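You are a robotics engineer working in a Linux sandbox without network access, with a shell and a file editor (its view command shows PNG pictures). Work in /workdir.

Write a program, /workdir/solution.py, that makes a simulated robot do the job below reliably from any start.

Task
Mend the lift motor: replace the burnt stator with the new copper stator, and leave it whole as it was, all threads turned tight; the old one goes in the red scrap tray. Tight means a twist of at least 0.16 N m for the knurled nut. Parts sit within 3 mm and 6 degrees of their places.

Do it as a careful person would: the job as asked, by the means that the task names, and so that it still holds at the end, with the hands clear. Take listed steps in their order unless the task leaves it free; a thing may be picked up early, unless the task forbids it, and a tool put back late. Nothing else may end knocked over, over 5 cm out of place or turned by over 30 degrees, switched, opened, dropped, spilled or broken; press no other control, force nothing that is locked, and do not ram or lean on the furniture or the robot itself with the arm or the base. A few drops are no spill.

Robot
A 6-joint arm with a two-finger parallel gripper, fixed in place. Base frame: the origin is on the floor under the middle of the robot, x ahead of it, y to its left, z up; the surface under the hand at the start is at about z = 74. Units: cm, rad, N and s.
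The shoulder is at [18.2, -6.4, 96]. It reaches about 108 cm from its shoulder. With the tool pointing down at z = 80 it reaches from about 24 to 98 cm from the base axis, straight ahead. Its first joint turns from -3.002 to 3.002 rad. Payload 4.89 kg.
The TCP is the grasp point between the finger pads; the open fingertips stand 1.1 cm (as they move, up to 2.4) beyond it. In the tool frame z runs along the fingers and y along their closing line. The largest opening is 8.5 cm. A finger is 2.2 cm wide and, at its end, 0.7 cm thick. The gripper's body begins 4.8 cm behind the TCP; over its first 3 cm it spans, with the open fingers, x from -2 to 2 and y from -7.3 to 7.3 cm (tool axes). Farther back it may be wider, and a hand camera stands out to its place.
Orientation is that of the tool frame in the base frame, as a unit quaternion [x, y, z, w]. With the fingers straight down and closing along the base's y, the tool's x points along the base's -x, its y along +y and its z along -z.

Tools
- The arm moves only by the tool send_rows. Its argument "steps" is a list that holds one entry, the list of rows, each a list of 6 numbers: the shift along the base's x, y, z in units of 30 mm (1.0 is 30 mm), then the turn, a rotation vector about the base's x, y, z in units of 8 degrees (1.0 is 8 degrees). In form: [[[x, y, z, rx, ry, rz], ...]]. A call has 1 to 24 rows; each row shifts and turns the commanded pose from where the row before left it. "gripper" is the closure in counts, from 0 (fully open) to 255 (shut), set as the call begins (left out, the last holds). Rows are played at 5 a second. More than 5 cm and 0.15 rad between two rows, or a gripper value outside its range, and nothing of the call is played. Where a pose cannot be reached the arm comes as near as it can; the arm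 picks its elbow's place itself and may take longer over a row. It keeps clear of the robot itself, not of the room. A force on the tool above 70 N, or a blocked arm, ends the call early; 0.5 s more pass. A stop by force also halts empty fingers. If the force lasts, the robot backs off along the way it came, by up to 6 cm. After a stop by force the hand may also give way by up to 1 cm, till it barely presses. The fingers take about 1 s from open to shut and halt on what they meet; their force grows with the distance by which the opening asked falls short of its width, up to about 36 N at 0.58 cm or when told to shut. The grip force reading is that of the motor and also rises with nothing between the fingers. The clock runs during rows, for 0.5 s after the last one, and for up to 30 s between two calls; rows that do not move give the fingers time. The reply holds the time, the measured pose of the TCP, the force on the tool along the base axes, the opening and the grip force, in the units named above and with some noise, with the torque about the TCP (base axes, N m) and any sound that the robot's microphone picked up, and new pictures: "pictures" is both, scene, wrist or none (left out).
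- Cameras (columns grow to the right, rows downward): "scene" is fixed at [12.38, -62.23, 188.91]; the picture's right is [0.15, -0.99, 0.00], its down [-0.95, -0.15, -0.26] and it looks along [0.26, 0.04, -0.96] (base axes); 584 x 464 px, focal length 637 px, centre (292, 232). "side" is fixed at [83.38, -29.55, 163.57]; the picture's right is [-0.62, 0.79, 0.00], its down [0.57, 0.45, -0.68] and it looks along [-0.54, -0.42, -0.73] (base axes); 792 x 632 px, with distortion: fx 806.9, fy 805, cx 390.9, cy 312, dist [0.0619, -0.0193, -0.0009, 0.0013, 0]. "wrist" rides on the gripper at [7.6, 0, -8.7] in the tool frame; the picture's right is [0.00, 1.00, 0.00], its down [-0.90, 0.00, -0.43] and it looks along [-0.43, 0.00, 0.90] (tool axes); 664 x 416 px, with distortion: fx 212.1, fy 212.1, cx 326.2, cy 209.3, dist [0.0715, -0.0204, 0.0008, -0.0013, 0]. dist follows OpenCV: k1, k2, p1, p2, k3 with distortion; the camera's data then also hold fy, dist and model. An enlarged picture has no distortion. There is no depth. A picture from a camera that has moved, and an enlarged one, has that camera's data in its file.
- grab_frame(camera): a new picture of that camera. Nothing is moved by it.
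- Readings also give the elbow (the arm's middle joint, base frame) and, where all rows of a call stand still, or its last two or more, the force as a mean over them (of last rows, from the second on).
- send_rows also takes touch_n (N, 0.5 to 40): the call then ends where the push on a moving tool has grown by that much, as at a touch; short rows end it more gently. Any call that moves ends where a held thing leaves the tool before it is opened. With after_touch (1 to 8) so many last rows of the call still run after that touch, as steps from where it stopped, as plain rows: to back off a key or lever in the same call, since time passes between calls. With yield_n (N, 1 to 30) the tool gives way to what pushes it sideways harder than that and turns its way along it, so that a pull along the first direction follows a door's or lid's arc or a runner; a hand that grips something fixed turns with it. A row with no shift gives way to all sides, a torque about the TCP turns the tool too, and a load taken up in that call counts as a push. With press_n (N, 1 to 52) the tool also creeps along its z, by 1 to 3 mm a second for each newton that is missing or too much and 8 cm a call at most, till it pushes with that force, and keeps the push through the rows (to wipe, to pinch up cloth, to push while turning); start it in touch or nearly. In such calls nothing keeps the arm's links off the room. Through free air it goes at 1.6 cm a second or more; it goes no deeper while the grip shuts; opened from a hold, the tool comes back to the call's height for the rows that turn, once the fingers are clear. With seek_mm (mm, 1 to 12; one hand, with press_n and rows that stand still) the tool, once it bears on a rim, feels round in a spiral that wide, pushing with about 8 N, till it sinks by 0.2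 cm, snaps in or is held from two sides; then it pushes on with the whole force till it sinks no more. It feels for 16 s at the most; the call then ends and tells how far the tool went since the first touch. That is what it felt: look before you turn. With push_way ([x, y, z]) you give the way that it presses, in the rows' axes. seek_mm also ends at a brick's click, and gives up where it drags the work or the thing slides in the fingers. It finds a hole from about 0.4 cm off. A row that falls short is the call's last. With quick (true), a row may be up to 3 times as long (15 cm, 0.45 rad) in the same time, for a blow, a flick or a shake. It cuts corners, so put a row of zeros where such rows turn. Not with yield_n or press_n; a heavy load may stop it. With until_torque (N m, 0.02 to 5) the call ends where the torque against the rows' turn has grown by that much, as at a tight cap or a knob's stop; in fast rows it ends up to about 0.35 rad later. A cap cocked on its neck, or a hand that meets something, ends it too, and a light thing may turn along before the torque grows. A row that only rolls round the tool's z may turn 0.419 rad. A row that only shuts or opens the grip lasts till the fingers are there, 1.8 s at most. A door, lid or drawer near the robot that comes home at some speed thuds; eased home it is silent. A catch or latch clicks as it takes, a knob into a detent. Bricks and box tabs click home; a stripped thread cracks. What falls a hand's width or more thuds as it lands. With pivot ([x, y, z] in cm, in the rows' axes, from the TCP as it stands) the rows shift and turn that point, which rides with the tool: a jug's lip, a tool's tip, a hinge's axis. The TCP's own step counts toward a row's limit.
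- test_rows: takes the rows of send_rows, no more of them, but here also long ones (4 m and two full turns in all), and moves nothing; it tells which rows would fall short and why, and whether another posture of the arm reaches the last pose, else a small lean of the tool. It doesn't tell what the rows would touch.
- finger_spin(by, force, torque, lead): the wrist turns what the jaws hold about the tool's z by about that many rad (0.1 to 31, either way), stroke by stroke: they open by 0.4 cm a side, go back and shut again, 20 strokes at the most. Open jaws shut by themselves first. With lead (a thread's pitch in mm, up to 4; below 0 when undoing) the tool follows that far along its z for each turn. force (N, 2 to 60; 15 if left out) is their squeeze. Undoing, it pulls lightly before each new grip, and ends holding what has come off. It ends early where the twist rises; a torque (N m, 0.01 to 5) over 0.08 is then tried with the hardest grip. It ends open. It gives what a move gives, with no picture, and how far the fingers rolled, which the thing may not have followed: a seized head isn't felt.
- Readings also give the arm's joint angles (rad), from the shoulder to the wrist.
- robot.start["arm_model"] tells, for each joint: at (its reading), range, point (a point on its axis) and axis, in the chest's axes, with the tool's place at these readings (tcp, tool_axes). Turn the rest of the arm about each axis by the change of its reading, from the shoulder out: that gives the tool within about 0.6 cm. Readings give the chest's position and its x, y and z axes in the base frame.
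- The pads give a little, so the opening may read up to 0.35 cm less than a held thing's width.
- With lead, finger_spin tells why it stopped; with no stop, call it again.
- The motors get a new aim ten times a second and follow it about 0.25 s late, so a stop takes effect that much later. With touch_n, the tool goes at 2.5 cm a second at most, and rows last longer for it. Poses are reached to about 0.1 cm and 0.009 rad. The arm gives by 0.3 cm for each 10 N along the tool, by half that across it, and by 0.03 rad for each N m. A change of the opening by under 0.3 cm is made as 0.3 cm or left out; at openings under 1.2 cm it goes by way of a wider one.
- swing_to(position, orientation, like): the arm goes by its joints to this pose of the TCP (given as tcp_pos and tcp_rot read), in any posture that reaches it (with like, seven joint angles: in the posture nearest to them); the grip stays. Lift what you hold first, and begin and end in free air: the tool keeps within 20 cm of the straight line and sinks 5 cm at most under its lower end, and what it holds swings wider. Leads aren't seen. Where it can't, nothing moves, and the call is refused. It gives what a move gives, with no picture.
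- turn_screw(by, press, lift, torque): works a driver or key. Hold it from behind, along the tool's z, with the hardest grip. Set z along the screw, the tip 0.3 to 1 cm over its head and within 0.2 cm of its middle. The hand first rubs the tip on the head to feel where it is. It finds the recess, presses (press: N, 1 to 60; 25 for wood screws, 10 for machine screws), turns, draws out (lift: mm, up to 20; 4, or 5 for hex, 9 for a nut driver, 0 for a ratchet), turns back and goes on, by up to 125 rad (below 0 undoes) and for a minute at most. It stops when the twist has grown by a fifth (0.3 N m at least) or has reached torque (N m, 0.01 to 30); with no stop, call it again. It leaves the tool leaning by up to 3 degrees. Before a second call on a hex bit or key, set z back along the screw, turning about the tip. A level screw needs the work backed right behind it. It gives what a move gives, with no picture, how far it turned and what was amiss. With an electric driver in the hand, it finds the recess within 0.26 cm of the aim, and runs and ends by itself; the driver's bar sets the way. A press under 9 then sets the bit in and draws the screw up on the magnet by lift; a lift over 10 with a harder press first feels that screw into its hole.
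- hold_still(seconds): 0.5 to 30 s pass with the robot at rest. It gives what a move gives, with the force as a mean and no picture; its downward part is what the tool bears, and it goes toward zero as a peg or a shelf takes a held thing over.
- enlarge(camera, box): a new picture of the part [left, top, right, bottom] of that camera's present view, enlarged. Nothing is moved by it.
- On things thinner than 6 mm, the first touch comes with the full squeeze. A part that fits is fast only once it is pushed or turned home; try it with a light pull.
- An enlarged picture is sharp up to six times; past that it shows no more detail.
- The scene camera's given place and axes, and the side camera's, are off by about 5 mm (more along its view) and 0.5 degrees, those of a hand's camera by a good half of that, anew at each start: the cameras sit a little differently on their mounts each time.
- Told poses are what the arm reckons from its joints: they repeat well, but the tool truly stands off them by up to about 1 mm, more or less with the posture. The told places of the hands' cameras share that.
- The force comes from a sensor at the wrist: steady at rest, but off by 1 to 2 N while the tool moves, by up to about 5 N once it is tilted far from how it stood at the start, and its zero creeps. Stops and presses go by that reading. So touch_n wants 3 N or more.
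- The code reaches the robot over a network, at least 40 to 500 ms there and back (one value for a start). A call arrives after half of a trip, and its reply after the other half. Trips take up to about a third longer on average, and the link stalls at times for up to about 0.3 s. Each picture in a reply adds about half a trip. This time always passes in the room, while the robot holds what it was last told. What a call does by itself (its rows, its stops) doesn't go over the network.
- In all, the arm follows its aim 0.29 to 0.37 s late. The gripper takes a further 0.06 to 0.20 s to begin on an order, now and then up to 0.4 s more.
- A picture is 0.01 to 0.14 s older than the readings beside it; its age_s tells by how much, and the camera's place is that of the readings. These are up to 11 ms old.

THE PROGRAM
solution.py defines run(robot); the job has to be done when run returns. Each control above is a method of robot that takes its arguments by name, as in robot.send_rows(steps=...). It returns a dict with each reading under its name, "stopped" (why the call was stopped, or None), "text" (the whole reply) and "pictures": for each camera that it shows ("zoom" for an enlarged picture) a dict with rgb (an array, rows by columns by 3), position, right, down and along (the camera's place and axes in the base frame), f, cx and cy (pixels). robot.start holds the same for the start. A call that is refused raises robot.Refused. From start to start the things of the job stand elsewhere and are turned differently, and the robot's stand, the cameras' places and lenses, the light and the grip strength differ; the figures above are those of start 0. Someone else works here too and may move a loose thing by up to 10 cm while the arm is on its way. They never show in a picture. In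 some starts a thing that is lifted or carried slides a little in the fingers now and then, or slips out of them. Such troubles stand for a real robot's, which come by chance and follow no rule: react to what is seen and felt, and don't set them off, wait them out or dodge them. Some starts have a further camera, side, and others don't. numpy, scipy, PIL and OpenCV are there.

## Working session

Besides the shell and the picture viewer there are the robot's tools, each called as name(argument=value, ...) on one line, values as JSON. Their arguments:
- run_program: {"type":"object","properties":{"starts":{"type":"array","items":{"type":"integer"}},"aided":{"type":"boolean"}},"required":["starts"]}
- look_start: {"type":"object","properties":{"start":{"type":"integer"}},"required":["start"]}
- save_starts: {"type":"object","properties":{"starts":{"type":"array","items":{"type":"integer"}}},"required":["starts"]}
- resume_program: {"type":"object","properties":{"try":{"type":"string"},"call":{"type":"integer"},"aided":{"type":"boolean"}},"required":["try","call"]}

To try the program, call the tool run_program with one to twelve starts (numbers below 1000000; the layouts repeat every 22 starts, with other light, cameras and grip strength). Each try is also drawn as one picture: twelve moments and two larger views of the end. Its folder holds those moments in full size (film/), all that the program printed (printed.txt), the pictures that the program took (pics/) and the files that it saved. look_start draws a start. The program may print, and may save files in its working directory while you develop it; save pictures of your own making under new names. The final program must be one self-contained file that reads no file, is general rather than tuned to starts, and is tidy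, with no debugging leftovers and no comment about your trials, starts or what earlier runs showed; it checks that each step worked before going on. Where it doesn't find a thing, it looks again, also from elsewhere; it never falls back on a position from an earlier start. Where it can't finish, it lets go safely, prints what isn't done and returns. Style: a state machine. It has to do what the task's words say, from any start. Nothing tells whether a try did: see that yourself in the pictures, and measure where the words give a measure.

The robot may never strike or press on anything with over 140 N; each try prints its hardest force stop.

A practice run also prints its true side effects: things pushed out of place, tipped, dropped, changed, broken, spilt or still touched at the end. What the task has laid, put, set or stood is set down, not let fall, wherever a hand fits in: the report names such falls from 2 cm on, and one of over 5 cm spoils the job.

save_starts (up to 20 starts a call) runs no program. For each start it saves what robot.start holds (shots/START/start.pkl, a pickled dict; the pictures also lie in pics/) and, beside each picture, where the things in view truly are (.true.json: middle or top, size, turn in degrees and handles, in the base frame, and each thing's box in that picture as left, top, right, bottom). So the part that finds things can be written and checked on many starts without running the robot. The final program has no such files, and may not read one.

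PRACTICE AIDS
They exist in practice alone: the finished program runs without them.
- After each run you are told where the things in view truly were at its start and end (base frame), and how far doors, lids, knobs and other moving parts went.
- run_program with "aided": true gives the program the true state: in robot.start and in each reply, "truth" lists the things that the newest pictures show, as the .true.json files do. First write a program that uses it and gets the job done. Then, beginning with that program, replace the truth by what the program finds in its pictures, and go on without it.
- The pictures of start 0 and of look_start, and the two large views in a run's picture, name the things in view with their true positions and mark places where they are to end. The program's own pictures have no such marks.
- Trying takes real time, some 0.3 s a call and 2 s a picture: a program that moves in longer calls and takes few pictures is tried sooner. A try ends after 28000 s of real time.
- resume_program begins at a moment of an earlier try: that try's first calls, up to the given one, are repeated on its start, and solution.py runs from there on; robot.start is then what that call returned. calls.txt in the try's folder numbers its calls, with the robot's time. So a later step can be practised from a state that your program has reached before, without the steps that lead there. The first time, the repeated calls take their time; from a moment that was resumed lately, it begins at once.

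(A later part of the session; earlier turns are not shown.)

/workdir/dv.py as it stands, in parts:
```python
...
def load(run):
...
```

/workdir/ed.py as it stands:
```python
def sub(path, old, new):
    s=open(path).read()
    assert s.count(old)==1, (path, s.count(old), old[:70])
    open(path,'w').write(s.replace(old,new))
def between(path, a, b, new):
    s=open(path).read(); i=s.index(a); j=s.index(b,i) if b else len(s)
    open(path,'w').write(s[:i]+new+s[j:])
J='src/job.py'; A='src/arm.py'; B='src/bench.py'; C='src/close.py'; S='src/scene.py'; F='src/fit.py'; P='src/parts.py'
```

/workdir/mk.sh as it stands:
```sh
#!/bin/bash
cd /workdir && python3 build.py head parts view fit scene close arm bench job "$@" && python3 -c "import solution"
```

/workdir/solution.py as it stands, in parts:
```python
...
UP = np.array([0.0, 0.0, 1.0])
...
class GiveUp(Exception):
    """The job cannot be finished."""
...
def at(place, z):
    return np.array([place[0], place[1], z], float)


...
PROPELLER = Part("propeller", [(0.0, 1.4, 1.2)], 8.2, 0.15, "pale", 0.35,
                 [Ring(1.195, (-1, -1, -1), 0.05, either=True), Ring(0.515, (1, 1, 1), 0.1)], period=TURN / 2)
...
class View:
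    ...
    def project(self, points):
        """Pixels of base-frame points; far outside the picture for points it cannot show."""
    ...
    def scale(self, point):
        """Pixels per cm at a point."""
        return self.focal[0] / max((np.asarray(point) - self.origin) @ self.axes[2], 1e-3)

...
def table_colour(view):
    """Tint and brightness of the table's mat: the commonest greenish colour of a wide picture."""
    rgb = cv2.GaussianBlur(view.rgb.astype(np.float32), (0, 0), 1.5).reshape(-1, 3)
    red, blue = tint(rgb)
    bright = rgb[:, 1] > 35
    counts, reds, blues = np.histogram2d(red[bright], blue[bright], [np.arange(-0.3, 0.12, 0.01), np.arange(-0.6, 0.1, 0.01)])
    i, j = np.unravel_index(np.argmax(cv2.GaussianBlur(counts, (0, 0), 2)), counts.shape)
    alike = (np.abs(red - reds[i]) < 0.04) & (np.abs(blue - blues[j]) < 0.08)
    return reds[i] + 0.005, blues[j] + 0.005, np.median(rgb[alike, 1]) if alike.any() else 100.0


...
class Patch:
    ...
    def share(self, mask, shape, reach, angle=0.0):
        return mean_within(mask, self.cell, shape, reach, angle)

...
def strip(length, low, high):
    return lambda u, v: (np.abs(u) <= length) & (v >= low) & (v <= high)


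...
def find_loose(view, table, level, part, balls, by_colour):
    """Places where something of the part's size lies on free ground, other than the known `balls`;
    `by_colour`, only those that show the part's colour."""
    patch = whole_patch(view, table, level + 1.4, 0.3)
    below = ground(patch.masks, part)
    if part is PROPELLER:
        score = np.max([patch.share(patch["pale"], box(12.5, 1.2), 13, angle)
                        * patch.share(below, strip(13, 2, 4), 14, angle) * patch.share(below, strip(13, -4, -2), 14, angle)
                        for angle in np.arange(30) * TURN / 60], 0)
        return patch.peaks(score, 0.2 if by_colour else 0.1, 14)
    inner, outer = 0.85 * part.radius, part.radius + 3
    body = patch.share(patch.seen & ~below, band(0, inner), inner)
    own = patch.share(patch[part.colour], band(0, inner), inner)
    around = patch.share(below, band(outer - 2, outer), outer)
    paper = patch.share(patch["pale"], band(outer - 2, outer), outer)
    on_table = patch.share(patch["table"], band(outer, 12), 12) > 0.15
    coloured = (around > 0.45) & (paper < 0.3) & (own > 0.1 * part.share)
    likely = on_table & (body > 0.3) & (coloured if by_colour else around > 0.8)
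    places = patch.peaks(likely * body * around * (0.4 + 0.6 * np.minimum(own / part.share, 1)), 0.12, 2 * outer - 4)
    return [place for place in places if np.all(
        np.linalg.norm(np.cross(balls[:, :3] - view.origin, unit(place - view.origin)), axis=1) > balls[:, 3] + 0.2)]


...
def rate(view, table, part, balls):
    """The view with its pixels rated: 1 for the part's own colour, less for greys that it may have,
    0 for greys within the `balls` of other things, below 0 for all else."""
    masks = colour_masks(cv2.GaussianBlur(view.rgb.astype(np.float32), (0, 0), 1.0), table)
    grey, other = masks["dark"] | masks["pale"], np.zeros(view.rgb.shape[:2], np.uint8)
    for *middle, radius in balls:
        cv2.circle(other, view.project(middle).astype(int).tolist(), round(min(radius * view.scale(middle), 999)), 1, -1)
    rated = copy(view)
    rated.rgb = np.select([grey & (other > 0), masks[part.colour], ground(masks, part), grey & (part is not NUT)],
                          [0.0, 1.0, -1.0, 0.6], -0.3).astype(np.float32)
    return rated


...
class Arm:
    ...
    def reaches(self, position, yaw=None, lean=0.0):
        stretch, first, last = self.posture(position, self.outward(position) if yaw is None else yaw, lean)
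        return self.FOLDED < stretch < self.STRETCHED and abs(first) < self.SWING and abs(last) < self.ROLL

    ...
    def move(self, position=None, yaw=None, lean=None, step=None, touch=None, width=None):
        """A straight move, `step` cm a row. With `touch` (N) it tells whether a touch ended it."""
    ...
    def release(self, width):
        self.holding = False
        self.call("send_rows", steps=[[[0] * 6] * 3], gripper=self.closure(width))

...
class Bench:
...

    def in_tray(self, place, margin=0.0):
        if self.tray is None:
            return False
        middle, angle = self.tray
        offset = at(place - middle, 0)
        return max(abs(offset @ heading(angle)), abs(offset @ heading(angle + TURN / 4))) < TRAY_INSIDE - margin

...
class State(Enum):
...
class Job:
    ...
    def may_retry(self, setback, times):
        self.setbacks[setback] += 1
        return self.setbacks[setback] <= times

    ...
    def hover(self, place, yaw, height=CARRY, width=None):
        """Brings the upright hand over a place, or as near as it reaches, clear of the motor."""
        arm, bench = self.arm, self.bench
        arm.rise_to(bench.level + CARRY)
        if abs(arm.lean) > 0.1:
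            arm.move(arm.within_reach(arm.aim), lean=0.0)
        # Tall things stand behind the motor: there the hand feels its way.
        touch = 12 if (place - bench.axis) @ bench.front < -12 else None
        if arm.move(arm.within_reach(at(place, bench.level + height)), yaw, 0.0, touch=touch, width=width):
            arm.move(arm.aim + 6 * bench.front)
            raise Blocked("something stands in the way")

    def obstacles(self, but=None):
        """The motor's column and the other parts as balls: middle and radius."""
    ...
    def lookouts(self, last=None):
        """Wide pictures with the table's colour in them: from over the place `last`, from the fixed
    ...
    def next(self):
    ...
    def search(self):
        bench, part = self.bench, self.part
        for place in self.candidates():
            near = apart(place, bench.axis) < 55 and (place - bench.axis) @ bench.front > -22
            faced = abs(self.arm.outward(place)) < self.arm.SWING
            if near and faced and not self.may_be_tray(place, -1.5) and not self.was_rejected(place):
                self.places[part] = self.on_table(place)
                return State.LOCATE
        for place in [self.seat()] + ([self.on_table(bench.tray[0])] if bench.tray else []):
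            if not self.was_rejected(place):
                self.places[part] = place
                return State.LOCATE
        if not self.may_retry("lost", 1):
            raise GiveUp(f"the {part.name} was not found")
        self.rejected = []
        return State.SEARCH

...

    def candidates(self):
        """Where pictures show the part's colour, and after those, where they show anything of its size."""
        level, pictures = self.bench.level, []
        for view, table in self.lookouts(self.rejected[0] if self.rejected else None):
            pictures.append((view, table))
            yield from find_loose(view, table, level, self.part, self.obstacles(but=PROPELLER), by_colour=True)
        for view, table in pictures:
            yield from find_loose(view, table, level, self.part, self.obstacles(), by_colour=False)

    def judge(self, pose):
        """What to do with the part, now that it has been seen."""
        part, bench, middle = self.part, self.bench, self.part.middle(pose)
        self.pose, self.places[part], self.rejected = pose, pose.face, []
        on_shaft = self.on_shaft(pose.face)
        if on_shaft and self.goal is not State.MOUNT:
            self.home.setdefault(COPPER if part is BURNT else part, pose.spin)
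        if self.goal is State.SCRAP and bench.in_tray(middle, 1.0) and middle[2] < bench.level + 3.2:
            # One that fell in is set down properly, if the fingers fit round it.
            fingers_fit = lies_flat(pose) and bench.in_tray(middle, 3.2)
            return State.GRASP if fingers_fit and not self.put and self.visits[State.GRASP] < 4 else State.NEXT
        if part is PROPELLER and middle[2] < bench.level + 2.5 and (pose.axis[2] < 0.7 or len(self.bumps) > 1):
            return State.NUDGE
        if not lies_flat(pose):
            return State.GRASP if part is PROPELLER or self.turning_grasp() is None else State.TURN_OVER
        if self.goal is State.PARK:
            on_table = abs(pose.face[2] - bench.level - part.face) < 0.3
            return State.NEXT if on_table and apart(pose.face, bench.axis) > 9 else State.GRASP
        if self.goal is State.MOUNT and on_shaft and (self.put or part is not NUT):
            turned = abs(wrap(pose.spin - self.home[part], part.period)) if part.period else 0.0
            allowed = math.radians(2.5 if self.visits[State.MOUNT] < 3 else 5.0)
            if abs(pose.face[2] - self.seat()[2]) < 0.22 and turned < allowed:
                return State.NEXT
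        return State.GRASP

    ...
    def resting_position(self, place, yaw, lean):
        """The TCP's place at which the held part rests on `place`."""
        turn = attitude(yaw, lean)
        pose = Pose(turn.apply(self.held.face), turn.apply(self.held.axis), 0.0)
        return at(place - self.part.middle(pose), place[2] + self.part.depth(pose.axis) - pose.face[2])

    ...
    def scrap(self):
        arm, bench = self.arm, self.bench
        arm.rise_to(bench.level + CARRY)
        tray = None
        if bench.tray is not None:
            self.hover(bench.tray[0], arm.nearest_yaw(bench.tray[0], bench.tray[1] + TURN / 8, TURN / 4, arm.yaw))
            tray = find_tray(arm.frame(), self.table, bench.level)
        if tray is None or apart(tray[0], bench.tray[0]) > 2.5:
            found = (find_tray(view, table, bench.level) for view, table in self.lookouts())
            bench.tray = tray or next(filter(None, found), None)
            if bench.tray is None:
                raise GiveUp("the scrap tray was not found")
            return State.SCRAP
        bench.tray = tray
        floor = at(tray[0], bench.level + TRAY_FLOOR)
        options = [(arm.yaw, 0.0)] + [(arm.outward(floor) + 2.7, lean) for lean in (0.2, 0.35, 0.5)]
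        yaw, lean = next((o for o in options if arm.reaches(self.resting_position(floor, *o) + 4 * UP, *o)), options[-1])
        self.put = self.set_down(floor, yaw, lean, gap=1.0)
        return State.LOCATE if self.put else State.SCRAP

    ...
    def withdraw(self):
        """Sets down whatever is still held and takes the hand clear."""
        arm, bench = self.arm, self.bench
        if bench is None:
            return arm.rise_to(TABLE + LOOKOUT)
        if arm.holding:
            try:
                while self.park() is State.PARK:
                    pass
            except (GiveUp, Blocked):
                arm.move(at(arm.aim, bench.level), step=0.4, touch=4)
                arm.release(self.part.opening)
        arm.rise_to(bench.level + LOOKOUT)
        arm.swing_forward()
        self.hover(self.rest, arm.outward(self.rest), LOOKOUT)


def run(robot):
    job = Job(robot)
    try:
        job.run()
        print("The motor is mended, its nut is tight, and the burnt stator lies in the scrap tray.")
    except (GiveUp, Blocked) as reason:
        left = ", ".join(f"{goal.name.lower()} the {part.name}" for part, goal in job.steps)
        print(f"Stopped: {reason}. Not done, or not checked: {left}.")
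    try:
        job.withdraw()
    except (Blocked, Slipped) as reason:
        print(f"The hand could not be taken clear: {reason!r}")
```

```bash
cd /workdir && python3 - <<'E'
from ed import *
sub(S,'''    counts, reds, blues = np.histogram2d(red[bright], blue[bright], [np.arange(-0.3, 0.12, 0.01), np.arange(-0.6, 0.1, 0.01)])
''','''    bins = [np.arange(-0.3, 0.12, 0.01), np.arange(-0.6, 0.1, 0.01)]
    counts, reds, blues = np.histogram2d(red[bright], blue[bright], bins)
''')
sub(S,''' * patch.share(below, strip(13, -4, -2), 14, angle)
''','''
                        * patch.share(below, strip(13, -4, -2), 14, angle)
''')
sub(C,'''        cv2.circle(other, view.project(middle).astype(int).tolist(), round(min(radius * view.scale(middle), 999)), 1, -1)
''','''        size = round(min(radius * view.scale(middle), 999))
        cv2.circle(other, view.project(middle).astype(int).tolist(), size, 1, -1)
''')
sub(J,'''        yaw, lean = next((o for o in options if arm.reaches(self.resting_position(floor, *o) + 4 * UP, *o)), options[-1])
''','''        reachable = (o for o in options if arm.reaches(self.resting_position(floor, *o) + 4 * UP, *o))
        yaw, lean = next(reachable, options[-1])
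''')
sub(J,'''            except (GiveUp, Blocked):
                arm.move(at(arm.aim, bench.level), step=0.4, touch=4)
                arm.release(self.part.opening)
''','''            except (GiveUp, Blocked):
                arm.move(at(arm.aim, bench.level), step=0.4, touch=4)
                arm.release(self.part.opening)
            except Slipped:
                print(f"The {self.part.name} slipped out of the fingers.")
''')
sub(J,"    except (GiveUp, Blocked) as reason:\n        left","    except (GiveUp, Blocked, ValueError, cv2.error) as reason:\n        left")
E
./mk.sh && awk 'length>120' solution.py; tail -42 solution.py; grep -n "def after_block" -A 12 solution.py
```

```text
        self.hover(bench.axis, bench.facing)
        spin = blade_spin(self.arm.frame(), self.table, self.places[PROPELLER])
        if spin is None or abs(wrap(spin - self.home[PROPELLER], TURN / 2)) < math.radians(4.5):
            return State.DONE
        self.steps = [(NUT, State.PARK), (PROPELLER, State.MOUNT), (NUT, State.MOUNT)]
        if self.reworked:
            self.steps = self.steps[1:2]
            raise GiveUp("the propeller has turned under the nut")
        self.part, self.reworked = None, True
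        return State.NEXT

    def withdraw(self):
        """Sets down whatever is still held and takes the hand clear."""
        arm, bench = self.arm, self.bench
        if bench is None:
            return arm.rise_to(TABLE + LOOKOUT)
        if arm.holding:
            try:
                while self.park() is State.PARK:
                    pass
            except (GiveUp, Blocked):
                arm.move(at(arm.aim, bench.level), step=0.4, touch=4)
                arm.release(self.part.opening)
            except Slipped:
                print(f"The {self.part.name} slipped out of the fingers.")
        arm.rise_to(bench.level + LOOKOUT)
        arm.swing_forward()
        self.hover(self.rest, arm.outward(self.rest), LOOKOUT)


def run(robot):
    job = Job(robot)
    try:
        job.run()
        print("The motor is mended, its nut is tight, and the burnt stator lies in the scrap tray.")
    except (GiveUp, Blocked, ValueError, cv2.error) as reason:
        left = ", ".join(f"{goal.name.lower()} the {part.name}" for part, goal in job.steps)
        print(f"Stopped: {reason}. Not done, or not checked: {left}.")
    try:
        job.withdraw()
    except (Blocked, Slipped) as reason:
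        print(f"The hand could not be taken clear: {reason!r}")
944:    def after_block(self, reason):
945-        if not self.may_retry("blocked", 5):
946-            raise GiveUp(f"the arm is held up: {reason}")
947-        print(f"The arm was held up: {reason}")
948-        if self.part is None:
949-            return State.SURVEY
950-        if self.arm.holding:
951-            return State.PARK
952-        self.rejected += [self.places[self.part]] if self.part in self.places else []
953-        return State.SEARCH
954-
955-    # ---- Places ----
956-
```

```bash
cd /workdir && python3 - <<'E'
from ed import *
sub(J,'''        self.rejected += [self.places[self.part]] if self.part in self.places else []
        return State.SEARCH
''','''        if self.part in self.places:
            if self.setbacks["blocked"] == 1:
                return State.LOCATE
            self.rejected.append(self.places[self.part])
        return State.SEARCH
''')
E
./mk.sh && grep -c "_LOG\|FAULT" solution.py; md5sum solution.py
```

```text
0
809458a25608d707470af092b3278b5f  solution.py
```

run_program(starts=[100,101,102,103,104,105,106,107,108,109,110,111])

```text
start 100: the program ran to its end; ended at 756 s after 235 calls; force stops 0; side effects: none; picture: runs/022_start100/film.png
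truly, at the start (base frame, cm): copper stator middle [52.0, -78.8, 75.0], turned 82.0 degrees; motor bell middle [43.0, -75.5, 80.5], turned 180.0 degrees; lift propeller middle [43.0, -75.5, 82.9], turned 180.0 degrees; knurled nut middle [43.0, -75.5, 84.7], turned 180.0 degrees; red scrap tray top [24.7, -69.5, 74.4], turned -180.0 degrees; scrap tray middle [24.7, -69.5, 75.2], turned -180.0 degrees
truly, at the end (base frame, cm): copper stator middle [43.0, -75.5, 79.6], turned 29.0 degrees; motor bell middle [43.0, -75.5, 80.5], turned 180.0 degrees; lift propeller middle [43.0, -75.5, 82.9], turned -180.0 degrees; knurled nut middle [43.0, -75.5, 84.7], turned 142.0 degrees; burnt stator middle [24.8, -69.6, 75.4], turned 135.0 degrees; red scrap tray top [24.8, -69.5, 74.4], turned -180.0 degrees; scrap tray middle [24.8, -69.5, 75.2], turned -180.0 degrees
The motor is mended, its nut is tight, and the burnt stator lies in the scrap tray.

start 101: the program ran to its end; ended at 682 s after 198 calls; force stops 0; side effects: none; picture: runs/022_start101/film.png
truly, at the start (base frame, cm): copper stator middle [58.5, -77.7, 75.0], turned 116.0 degrees; motor bell middle [38.0, -80.5, 80.5], turned 180.0 degrees; lift propeller middle [38.0, -80.5, 82.9], turned 180.0 degrees; knurled nut middle [38.0, -80.5, 84.7], turned 180.0 degrees; red scrap tray top [16.9, -72.9, 74.4], turned -144.0 degrees
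truly, at the end (base frame, cm): copper stator middle [38.0, -80.5, 79.6], turned 119.0 degrees; motor bell middle [38.0, -80.5, 80.5], turned 180.0 degrees; lift propeller middle [38.0, -80.5, 82.9], turned 180.0 degrees; knurled nut middle [38.0, -80.5, 84.7], turned 173.0 degrees; burnt stator middle [16.9, -72.7, 75.4], turned 171.0 degrees; red scrap tray top [16.9, -72.9, 74.4], turned -144.0 degrees
The motor is mended, its nut is tight, and the burnt stator lies in the scrap tray.

start 102: the program ran to its end; ended at 657 s after 181 calls; force stops 0; side effects: none; picture: runs/022_start102/film.png
truly, at the start (base frame, cm): copper stator middle [70.5, -62.8, 75.0], turned -104.0 degrees; motor bell middle [58.0, -65.5, 80.5], turned 180.0 degrees; lift propeller middle [58.0, -65.5, 82.9], turned 180.0 degrees; knurled nut middle [58.0, -65.5, 84.7], turned 180.0 degrees; red scrap tray top [36.8, -61.9, 74.4], turned -144.0 degrees; scrap tray middle [36.8, -61.9, 75.2], turned -144.0 degrees
truly, at the end (base frame, cm): copper stator middle [58.0, -65.6, 79.6], turned -90.0 degrees; motor bell middle [58.0, -65.5, 80.5], turned -180.0 degrees; lift propeller middle [58.0, -65.5, 82.9], turned -179.0 degrees; knurled nut middle [58.0, -65.5, 84.7], turned -29.0 degrees; burnt stator middle [36.8, -61.9, 75.4], turned 172.0 degrees; red scrap tray top [36.8, -61.9, 74.4], turned -144.0 degrees; scrap tray middle [36.8, -61.9, 75.2], turned -144.0 degrees
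The motor is mended, its nut is tight, and the burnt stator lies in the scrap tray.

start 103: the program ran to its end; ended at 677 s after 199 calls; force stops 0; side effects: none; picture: runs/022_start103/film.png
truly, at the start (base frame, cm): copper stator middle [68.7, -70.6, 75.0], turned -34.0 degrees; motor bell middle [53.0, -70.5, 80.5], turned 180.0 degrees; lift propeller middle [53.0, -70.5, 82.9], turned 180.0 degrees; knurled nut middle [53.0, -70.5, 84.7], turned 180.0 degrees; red scrap tray top [35.8, -75.7, 74.4], turned -177.0 degrees; blade carton middle [3.0, -85.5, 77.0], turned 90.0 degrees
truly, at the end (base frame, cm): copper stator middle [53.0, -70.5, 79.6], turned -30.0 degrees; motor bell middle [53.0, -70.6, 80.5], turned -180.0 degrees; lift propeller middle [52.9, -70.5, 82.9], turned -180.0 degrees; knurled nut middle [53.0, -70.5, 84.7], turned -175.0 degrees; burnt stator middle [35.7, -75.8, 75.4], turned 141.0 degrees; red scrap tray top [35.8, -75.7, 74.4], turned -177.0 degrees; blade carton middle [3.0, -85.5, 77.0], turned 90.0 degrees
The motor is mended, its nut is tight, and the burnt stator lies in the scrap tray.

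start 104: the program ran to its end; ended at 1868 s after 835 calls; force stops 0; side effects: mo nut on the floor; picture: runs/022_start104/film.png
truly, at the start (base frame, cm): copper stator middle [66.1, -60.7, 75.0], turned -40.0 degrees; motor bell middle [53.0, -65.5, 80.5], turned 180.0 degrees; lift propeller middle [53.0, -65.5, 82.9], turned 180.0 degrees; knurled nut middle [53.0, -65.5, 84.7], turned 180.0 degrees; red scrap tray top [27.9, -65.9, 74.4], turned 159.0 degrees
truly, at the end (base frame, cm): motor bell middle [53.0, -65.5, 80.5], turned -136.0 degrees; lift propeller middle [52.9, -65.5, 82.9], turned -179.0 degrees; knurled nut middle [36.8, 22.8, 1.5], turned 102.0 degrees; burnt stator middle [28.0, -66.0, 75.4], turned -153.0 degrees; red scrap tray top [27.9, -66.0, 74.4], turned 159.0 degrees
The bell slipped out of the fingers.
The bell slipped out of the fingers.
The propeller slipped out of the fingers.
The knurled nut slipped out of the fingers.
The knurled nut slipped out of the fingers.
Stopped: EXAMINE keeps failing. Not done, or not checked: park the knurled nut, mount the propeller, mount the knurled nut.

start 105: the program ran to its end; ended at 632 s after 182 calls; force stops 0; side effects: none; picture: runs/022_start105/film.png
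truly, at the start (base frame, cm): copper stator middle [41.2, -58.5, 75.0], turned 160.0 degrees; motor bell middle [38.0, -70.5, 80.5], turned 180.0 degrees; lift propeller middle [38.0, -70.5, 82.9], turned 180.0 degrees; knurled nut middle [38.0, -70.5, 84.7], turned 180.0 degrees; red scrap tray top [16.3, -76.4, 74.4], turned 177.0 degrees
truly, at the end (base frame, cm): copper stator middle [38.0, -70.5, 79.6], turned 150.0 degrees; motor bell middle [38.0, -70.5, 80.5], turned 180.0 degrees; lift propeller middle [38.0, -70.5, 82.9], turned 179.0 degrees; knurled nut middle [38.0, -70.5, 84.7], turned 165.0 degrees; burnt stator middle [16.2, -76.5, 75.4], turned 141.0 degrees; red scrap tray top [16.3, -76.4, 74.4], turned 177.0 degrees
The motor is mended, its nut is tight, and the burnt stator lies in the scrap tray.

start 106: the program ran to its end; ended at 634 s after 181 calls; force stops 0; side effects: none; picture: runs/022_start106/film.png
truly, at the start (base frame, cm): copper stator middle [58.9, -65.1, 75.0], turned -159.0 degrees; motor bell middle [48.0, -65.5, 80.5], turned 180.0 degrees; lift propeller middle [48.0, -65.5, 82.9], turned 180.0 degrees; knurled nut middle [48.0, -65.5, 84.7], turned 180.0 degrees; red scrap tray top [28.6, -59.0, 74.4], turned 170.0 degrees
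truly, at the end (base frame, cm): copper stator middle [47.9, -65.5, 79.6], turned -151.0 degrees; motor bell middle [48.0, -65.5, 80.5], turned -180.0 degrees; lift propeller middle [48.0, -65.6, 82.9], turned -180.0 degrees; knurled nut middle [48.0, -65.5, 84.7], turned 165.0 degrees; burnt stator middle [29.0, -58.9, 75.4], turned -146.0 degrees; red scrap tray top [28.6, -59.0, 74.4], turned 170.0 degrees
The motor is mended, its nut is tight, and the burnt stator lies in the scrap tray.

start 107: the program ran to its end; ended at 671 s after 198 calls; force stops 0; side effects: none; picture: runs/022_start107/film.png
truly, at the start (base frame, cm): copper stator middle [68.8, 54.6, 75.0], turned 60.0 degrees; motor bell middle [65.5, 43.0, 80.5], turned -90.0 degrees; lift propeller middle [65.5, 43.0, 82.9], turned -90.0 degrees; knurled nut middle [65.5, 43.0, 84.7], turned -90.0 degrees; red scrap tray top [64.6, 28.6, 74.4], turned -58.0 degrees; scrap tray middle [64.6, 28.6, 75.2], turned -58.0 degrees; blade carton middle [80.5, -7.0, 77.0], turned -180.0 degrees
truly, at the end (base frame, cm): copper stator middle [65.5, 43.0, 79.6], turned 60.0 degrees; motor bell middle [65.5, 43.0, 80.5], turned -89.0 degrees; lift propeller middle [65.5, 43.0, 82.9], turned -90.0 degrees; knurled nut middle [65.5, 43.0, 84.7], turned 35.0 degrees; burnt stator middle [64.9, 28.6, 75.4], turned -105.0 degrees; red scrap tray top [64.6, 28.6, 74.4], turned -58.0 degrees; scrap tray middle [64.6, 28.6, 75.2], turned -58.0 degrees; blade carton middle [80.5, -7.0, 77.0], turned -180.0 degrees
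The copper stator slipped out of the fingers.
The motor is mended, its nut is tight, and the burnt stator lies in the scrap tray.

start 108: the program ran to its end; ended at 678 s after 188 calls; force stops 0; side effects: none; picture: runs/022_start108/film.png
truly, at the start (base frame, cm): copper stator middle [62.9, -46.2, 75.0], turned -128.0 degrees; motor bell middle [53.0, -65.5, 80.5], turned 180.0 degrees; lift propeller middle [53.0, -65.5, 82.9], turned 180.0 degrees; knurled nut middle [53.0, -65.5, 84.7], turned 180.0 degrees; red scrap tray top [37.2, -71.3, 74.4], turned -165.0 degrees
truly, at the end (base frame, cm): copper stator middle [53.0, -65.5, 79.6], turned -120.0 degrees; motor bell middle [53.0, -65.5, 80.5], turned 179.0 degrees; lift propeller middle [52.9, -65.5, 82.9], turned -180.0 degrees; knurled nut middle [53.0, -65.5, 84.7], turned 154.0 degrees; burnt stator middle [37.4, -71.4, 75.4], turned 153.0 degrees; red scrap tray top [37.2, -71.3, 74.4], turned -165.0 degrees
The motor is mended, its nut is tight, and the burnt stator lies in the scrap tray.

start 109: the program ran to its end; ended at 686 s after 185 calls; force stops 0; side effects: none; picture: runs/022_start109/film.png
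truly, at the start (base frame, cm): copper stator middle [65.5, -44.5, 75.0], turned -161.0 degrees; motor bell middle [53.0, -65.5, 80.5], turned 180.0 degrees; lift propeller middle [53.0, -65.5, 82.9], turned 180.0 degrees; knurled nut middle [53.0, -65.5, 84.7], turned 180.0 degrees; red scrap tray top [39.0, -66.1, 74.4], turned 172.0 degrees; blade carton middle [3.0, -80.5, 77.0], turned 90.0 degrees
truly, at the end (base frame, cm): copper stator middle [53.0, -65.5, 79.6], turned -149.0 degrees; motor bell middle [53.0, -65.5, 80.5], turned 180.0 degrees; lift propeller middle [53.0, -65.5, 82.9], turned -179.0 degrees; knurled nut middle [53.0, -65.5, 84.7], turned -40.0 degrees; burnt stator middle [39.2, -66.1, 75.4], turned -147.0 degrees; red scrap tray top [39.0, -66.1, 74.4], turned 172.0 degrees; blade carton middle [3.0, -80.5, 77.0], turned 90.0 degrees; scrap tray middle [39.0, -66.1, 75.2], turned 172.0 degrees
The motor is mended, its nut is tight, and the burnt stator lies in the scrap tray.

start 110: the program ran to its end; ended at 664 s after 183 calls; force stops 0; side effects: none; picture: runs/022_start110/film.png
truly, at the start (base frame, cm): copper stator middle [50.1, -62.9, 75.0], turned -164.0 degrees; motor bell middle [43.0, -70.5, 80.5], turned 180.0 degrees; lift propeller middle [43.0, -70.5, 82.9], turned 180.0 degrees; knurled nut middle [43.0, -70.5, 84.7], turned 180.0 degrees; red scrap tray top [19.4, -65.4, 74.4], turned 157.0 degrees
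truly, at the end (base frame, cm): copper stator middle [43.0, -70.6, 79.6], turned -150.0 degrees; motor bell middle [43.0, -70.6, 80.5], turned -180.0 degrees; lift propeller middle [42.9, -70.5, 82.9], turned -180.0 degrees; knurled nut middle [43.0, -70.5, 84.7], turned 144.0 degrees; burnt stator middle [19.5, -65.4, 75.4], turned -159.0 degrees; red scrap tray top [19.4, -65.4, 74.4], turned 157.0 degrees
The motor is mended, its nut is tight, and the burnt stator lies in the scrap tray.

start 111: the program ran to its end; ended at 720 s after 191 calls; force stops 0; side effects: none; picture: runs/022_start111/film.png
truly, at the start (base frame, cm): copper stator middle [60.9, -58.9, 75.0], turned -165.0 degrees; motor bell middle [48.0, -65.5, 80.5], turned 180.0 degrees; lift propeller middle [48.0, -65.5, 82.9], turned 180.0 degrees; knurled nut middle [48.0, -65.5, 84.7], turned 180.0 degrees; red scrap tray top [27.9, -59.7, 74.4], turned -164.0 degrees
truly, at the end (base frame, cm): copper stator middle [48.0, -65.5, 79.6], turned -151.0 degrees; motor bell middle [48.0, -65.5, 80.5], turned -180.0 degrees; lift propeller middle [47.9, -65.5, 82.9], turned -180.0 degrees; knurled nut middle [48.0, -65.5, 84.7], turned -26.0 degrees; burnt stator middle [27.9, -59.7, 75.4], turned 153.0 degrees; red scrap tray top [27.9, -59.7, 74.4], turned -164.0 degrees; scrap tray middle [27.9, -59.7, 75.2], turned -164.0 degrees
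The motor is mended, its nut is tight, and the burnt stator lies in the scrap tray.
```

```bash
cd /workdir && cp solution.py solution_022.py && head -c 900 runs/022_start104/calls.txt; echo; grep -n "left the tool" runs/022_start104/calls.txt | cut -c1-260; ls runs/022_start104/pics | wc -l; ls runs/022_start104/pics | head -4
```

```text
1 0.2 s grab_frame
2 4.7 s send_rows
3 5.1 s grab_frame
4 5.8 s enlarge
5 8.0 s send_rows
6 8.5 s enlarge
7 11.1 s send_rows
8 11.5 s enlarge
9 15.7 s send_rows
10 16.2 s enlarge
11 22.4 s send_rows
12 23.7 s send_rows
13 24.2 s enlarge
14 28.1 s send_rows
15 30.1 s send_rows
16 33.7 s send_rows
17 35.0 s send_rows
18 35.5 s enlarge
19 38.5 s send_rows
20 40.2 s send_rows
21 40.7 s enlarge
22 43.1 s send_rows
23 46.1 s send_rows
24 46.5 s grab_frame
25 48.7 s send_rows
26 49.2 s grab_frame
27 49.9 s enlarge
28 51.5 s send_rows
29 52.8 s send_rows
30 56.4 s send_rows
31 125.8 s finger_spin
32 192.4 s finger_spin
33 255.5 s finger_spin
34 257.7 s send_rows
35 259.0 s send_rows
36 262.6 s send_rows
37 265.3 s send_rows
38 267.7 s send_rows
39 271.6 s send_rows
40 273.7 s send_rows
41 275.4 s send_rows
42 277.4 s send_rows
43 279.4 s send_rows
44 279.9 s grab_frame
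45 280.6 s enlarge
46 283.
798
000_scene.json
000_scene.png
000_side.json
000_side.png
```

View /workdir/runs/022_start104/film.png

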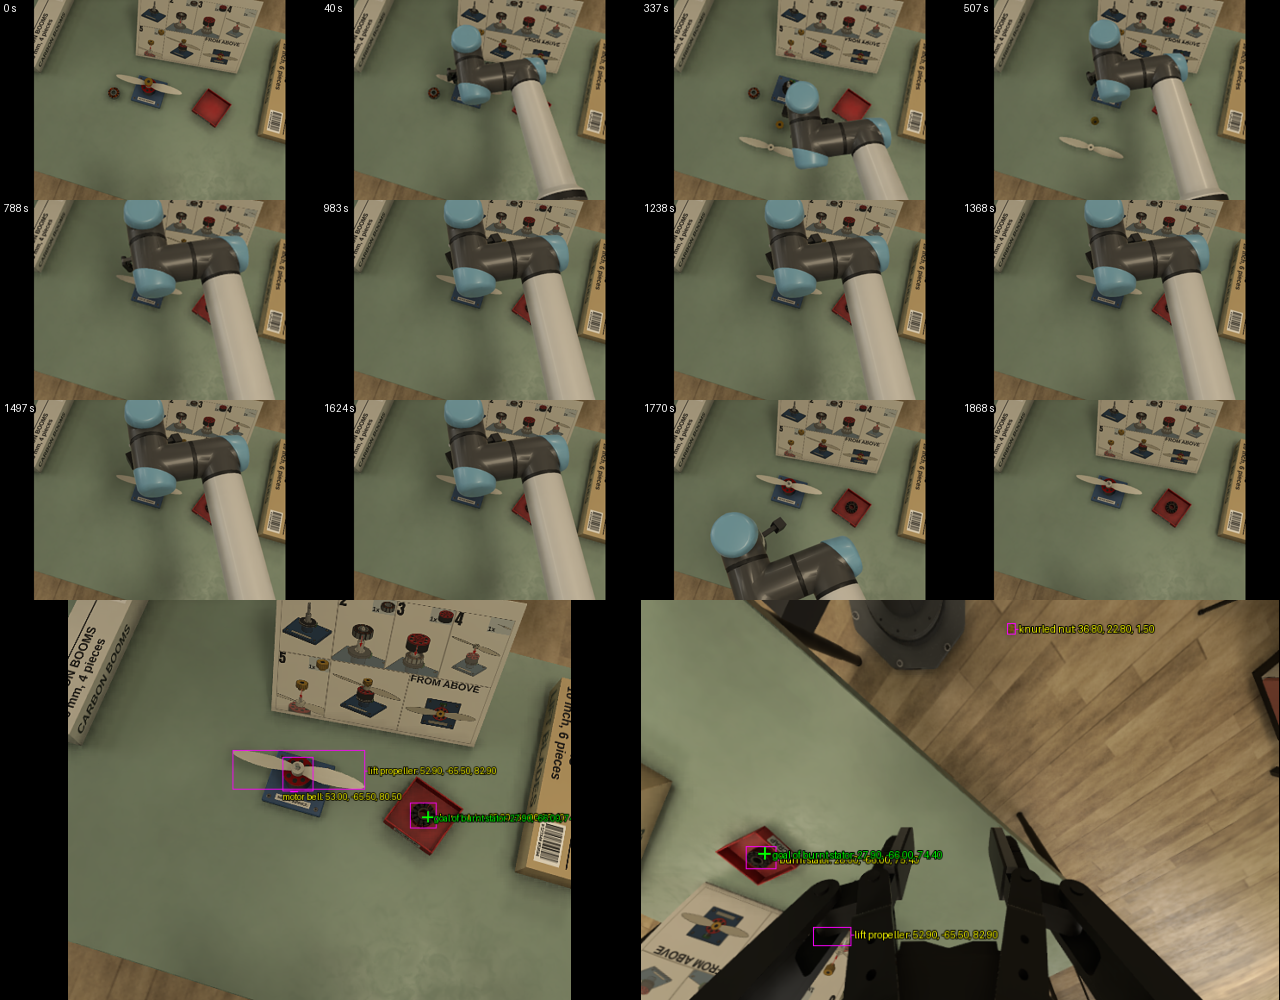

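```bash
cd /workdir && python3 - <<'E'
import json,glob,numpy as np,cv2,os
fs=sorted(glob.glob('runs/022_start104/pics/*.json'))
calls=[l.split() for l in open('runs/022_start104/calls.txt')]
pc=[c for c in calls if c[3] in('grab_frame','enlarge')]
print(len(fs),len(pc),os.path.basename(fs[5]),list(json.load(open(fs[5])).keys()))
fs=[f for f in fs if not os.path.basename(f).startswith('000')]
sel=[(f,c) for f,c in zip(fs,pc) if 500<float(c[1])<790 and 'zoom' in f]
ims=[]
for f,c in sel[:30]:
    j=json.load(open(f)); im=cv2.resize(cv2.imread(f[:-5]+'.png'),(240,150),interpolation=cv2.INTER_AREA)
    cv2.putText(im,'%s %ss %s'%(c[0],c[1].split('.')[0],np.round(j['position']).astype(int)),(2,12),0,0.4,(255,255,255),1); ims.append(im)
ims+=[np.zeros_like(ims[0])]*(30-len(ims))
cv2.imwrite('m.png',np.vstack([np.hstack(ims[r*6:r*6+6]) for r in range(5)]))
print([ (c[0],c[1]) for c in calls if c[3]=='finger_spin'])
E
```

```text
399 396 004_zoom.json ['position', 'right', 'down', 'along', 'f', 'cx', 'cy', 'age_s']
[('31', '125.8'), ('32', '192.4'), ('33', '255.5')]
```

View /workdir/m.png

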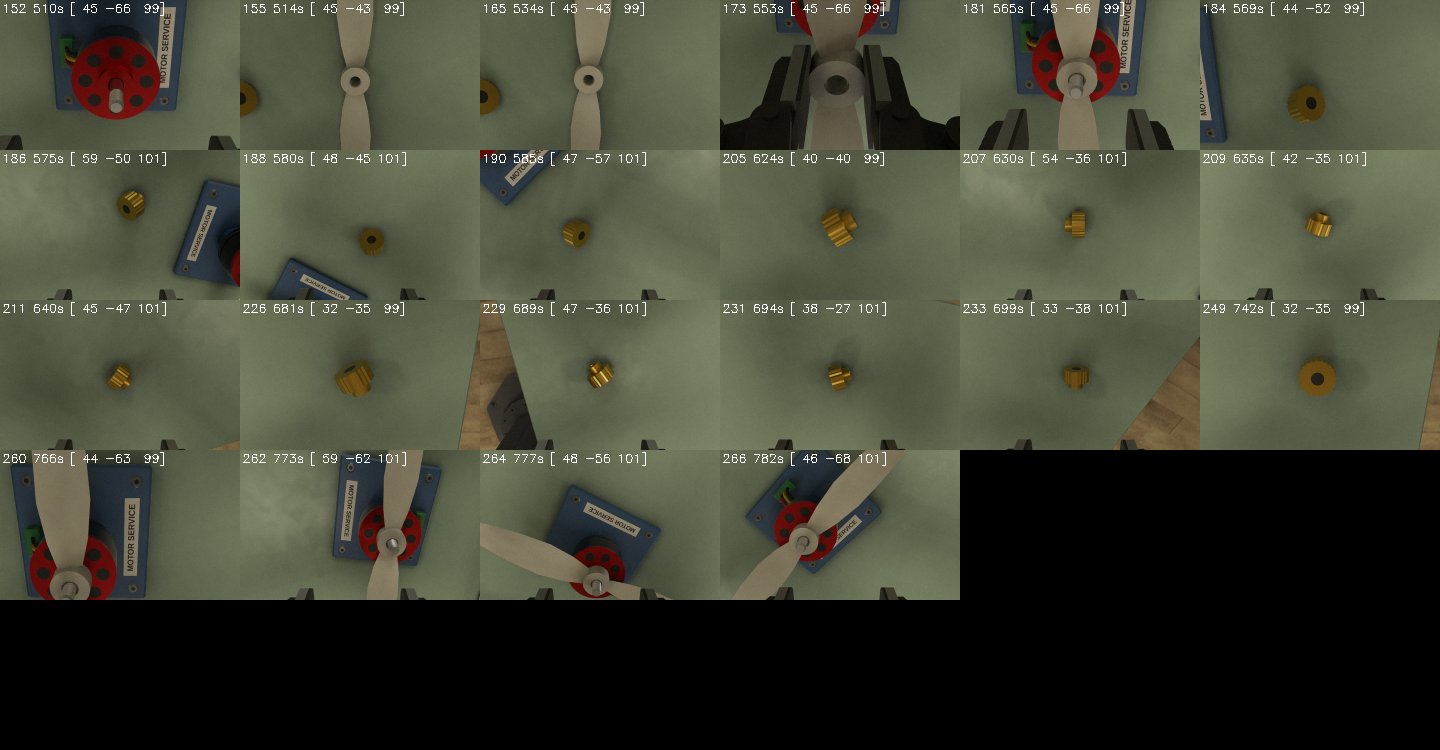

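```bash
cd /workdir && python3 - <<'E'
from ed import *
sub(B,'''    def in_tray(self, place, margin=0.0):''','''    def at_back(self, place):
        """Whether a place is well behind the motor, where the leaflet and other tall things stand."""
        return (place - self.axis) @ self.front < -12

    def in_tray(self, place, margin=0.0):''')
sub(J,'''        # Tall things stand behind the motor: there the hand feels its way.
        touch = 12 if (place - bench.axis) @ bench.front < -12 else None
''','''        touch = 12 if bench.at_back(place) else None
''')
between(J,'    def candidates(self):','    def judge(self, pose):','''    def candidates(self):
        """Where pictures show the part's colour, the back of the table last, as the leaflet shows it too;
        after those, where they show anything of its size."""
        bench, pictures, later = self.bench, [], []
        for view, table in self.lookouts(self.rejected[0] if self.rejected else None):
            pictures.append((view, table))
            places = find_loose(view, table, bench.level, self.part, self.obstacles(but=PROPELLER), by_colour=True)
            later += filter(bench.at_back, places)
            yield from (place for place in places if not bench.at_back(place))
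        yield from later
        for view, table in pictures:
            yield from find_loose(view, table, bench.level, self.part, self.obstacles(), by_colour=False)

''')
sub(J,'''        bench, part = self.bench, self.part
        for place in self.candidates():
''','''        bench, part = self.bench, self.part
        if self.visits[State.SEARCH] > 15 or not self.may_retry("lost", 2 if not self.rejected else 99):
            raise GiveUp(f"the {part.name} was not found")
        for place in self.candidates():
''') if False else None
sub(J,'''        bench, part = self.bench, self.part
        for place in self.candidates():
''','''        bench, part = self.bench, self.part
        if self.visits[State.SEARCH] > 15 or self.setbacks["lost"] > 1:
            raise GiveUp(f"the {part.name} was not found")
        for place in self.candidates():
''')
sub(J,'''        if not self.may_retry("lost", 1):
            raise GiveUp(f"the {part.name} was not found")
        self.rejected = []
''','''        self.setbacks["lost"] += 1
        self.rejected = []
''')
E
./mk.sh && awk 'length>120' solution.py; grep -n "def search" -A 22 solution.py; md5sum solution.py
```

```text
1161:    def search(self):
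1162-        bench, part = self.bench, self.part
1163-        if self.visits[State.SEARCH] > 15 or self.setbacks["lost"] > 1:
1164-            raise GiveUp(f"the {part.name} was not found")
1165-        for place in self.candidates():
1166-            near = apart(place, bench.axis) < 55 and (place - bench.axis) @ bench.front > -22
1167-            faced = abs(self.arm.outward(place)) < self.arm.SWING
1168-            if near and faced and not self.may_be_tray(place, -1.5) and not self.was_rejected(place):
1169-                self.places[part] = self.on_table(place)
1170-                return State.LOCATE
1171-        for place in [self.seat()] + ([self.on_table(bench.tray[0])] if bench.tray else []):
1172-            if not self.was_rejected(place):
1173-                self.places[part] = place
1174-                return State.LOCATE
1175-        self.setbacks["lost"] += 1
1176-        self.rejected = []
1177-        return State.SEARCH
1178-
1179-    def was_rejected(self, place):
1180-        return any(apart(place, other) < 2.5 for other in self.rejected)
1181-
1182-    def candidates(self):
1183-        """Where pictures show the part's colour, the back of the table last, as the leaflet shows it too;
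d9de913ac6acfbac6dfb12b338a57ac2  solution.py
```

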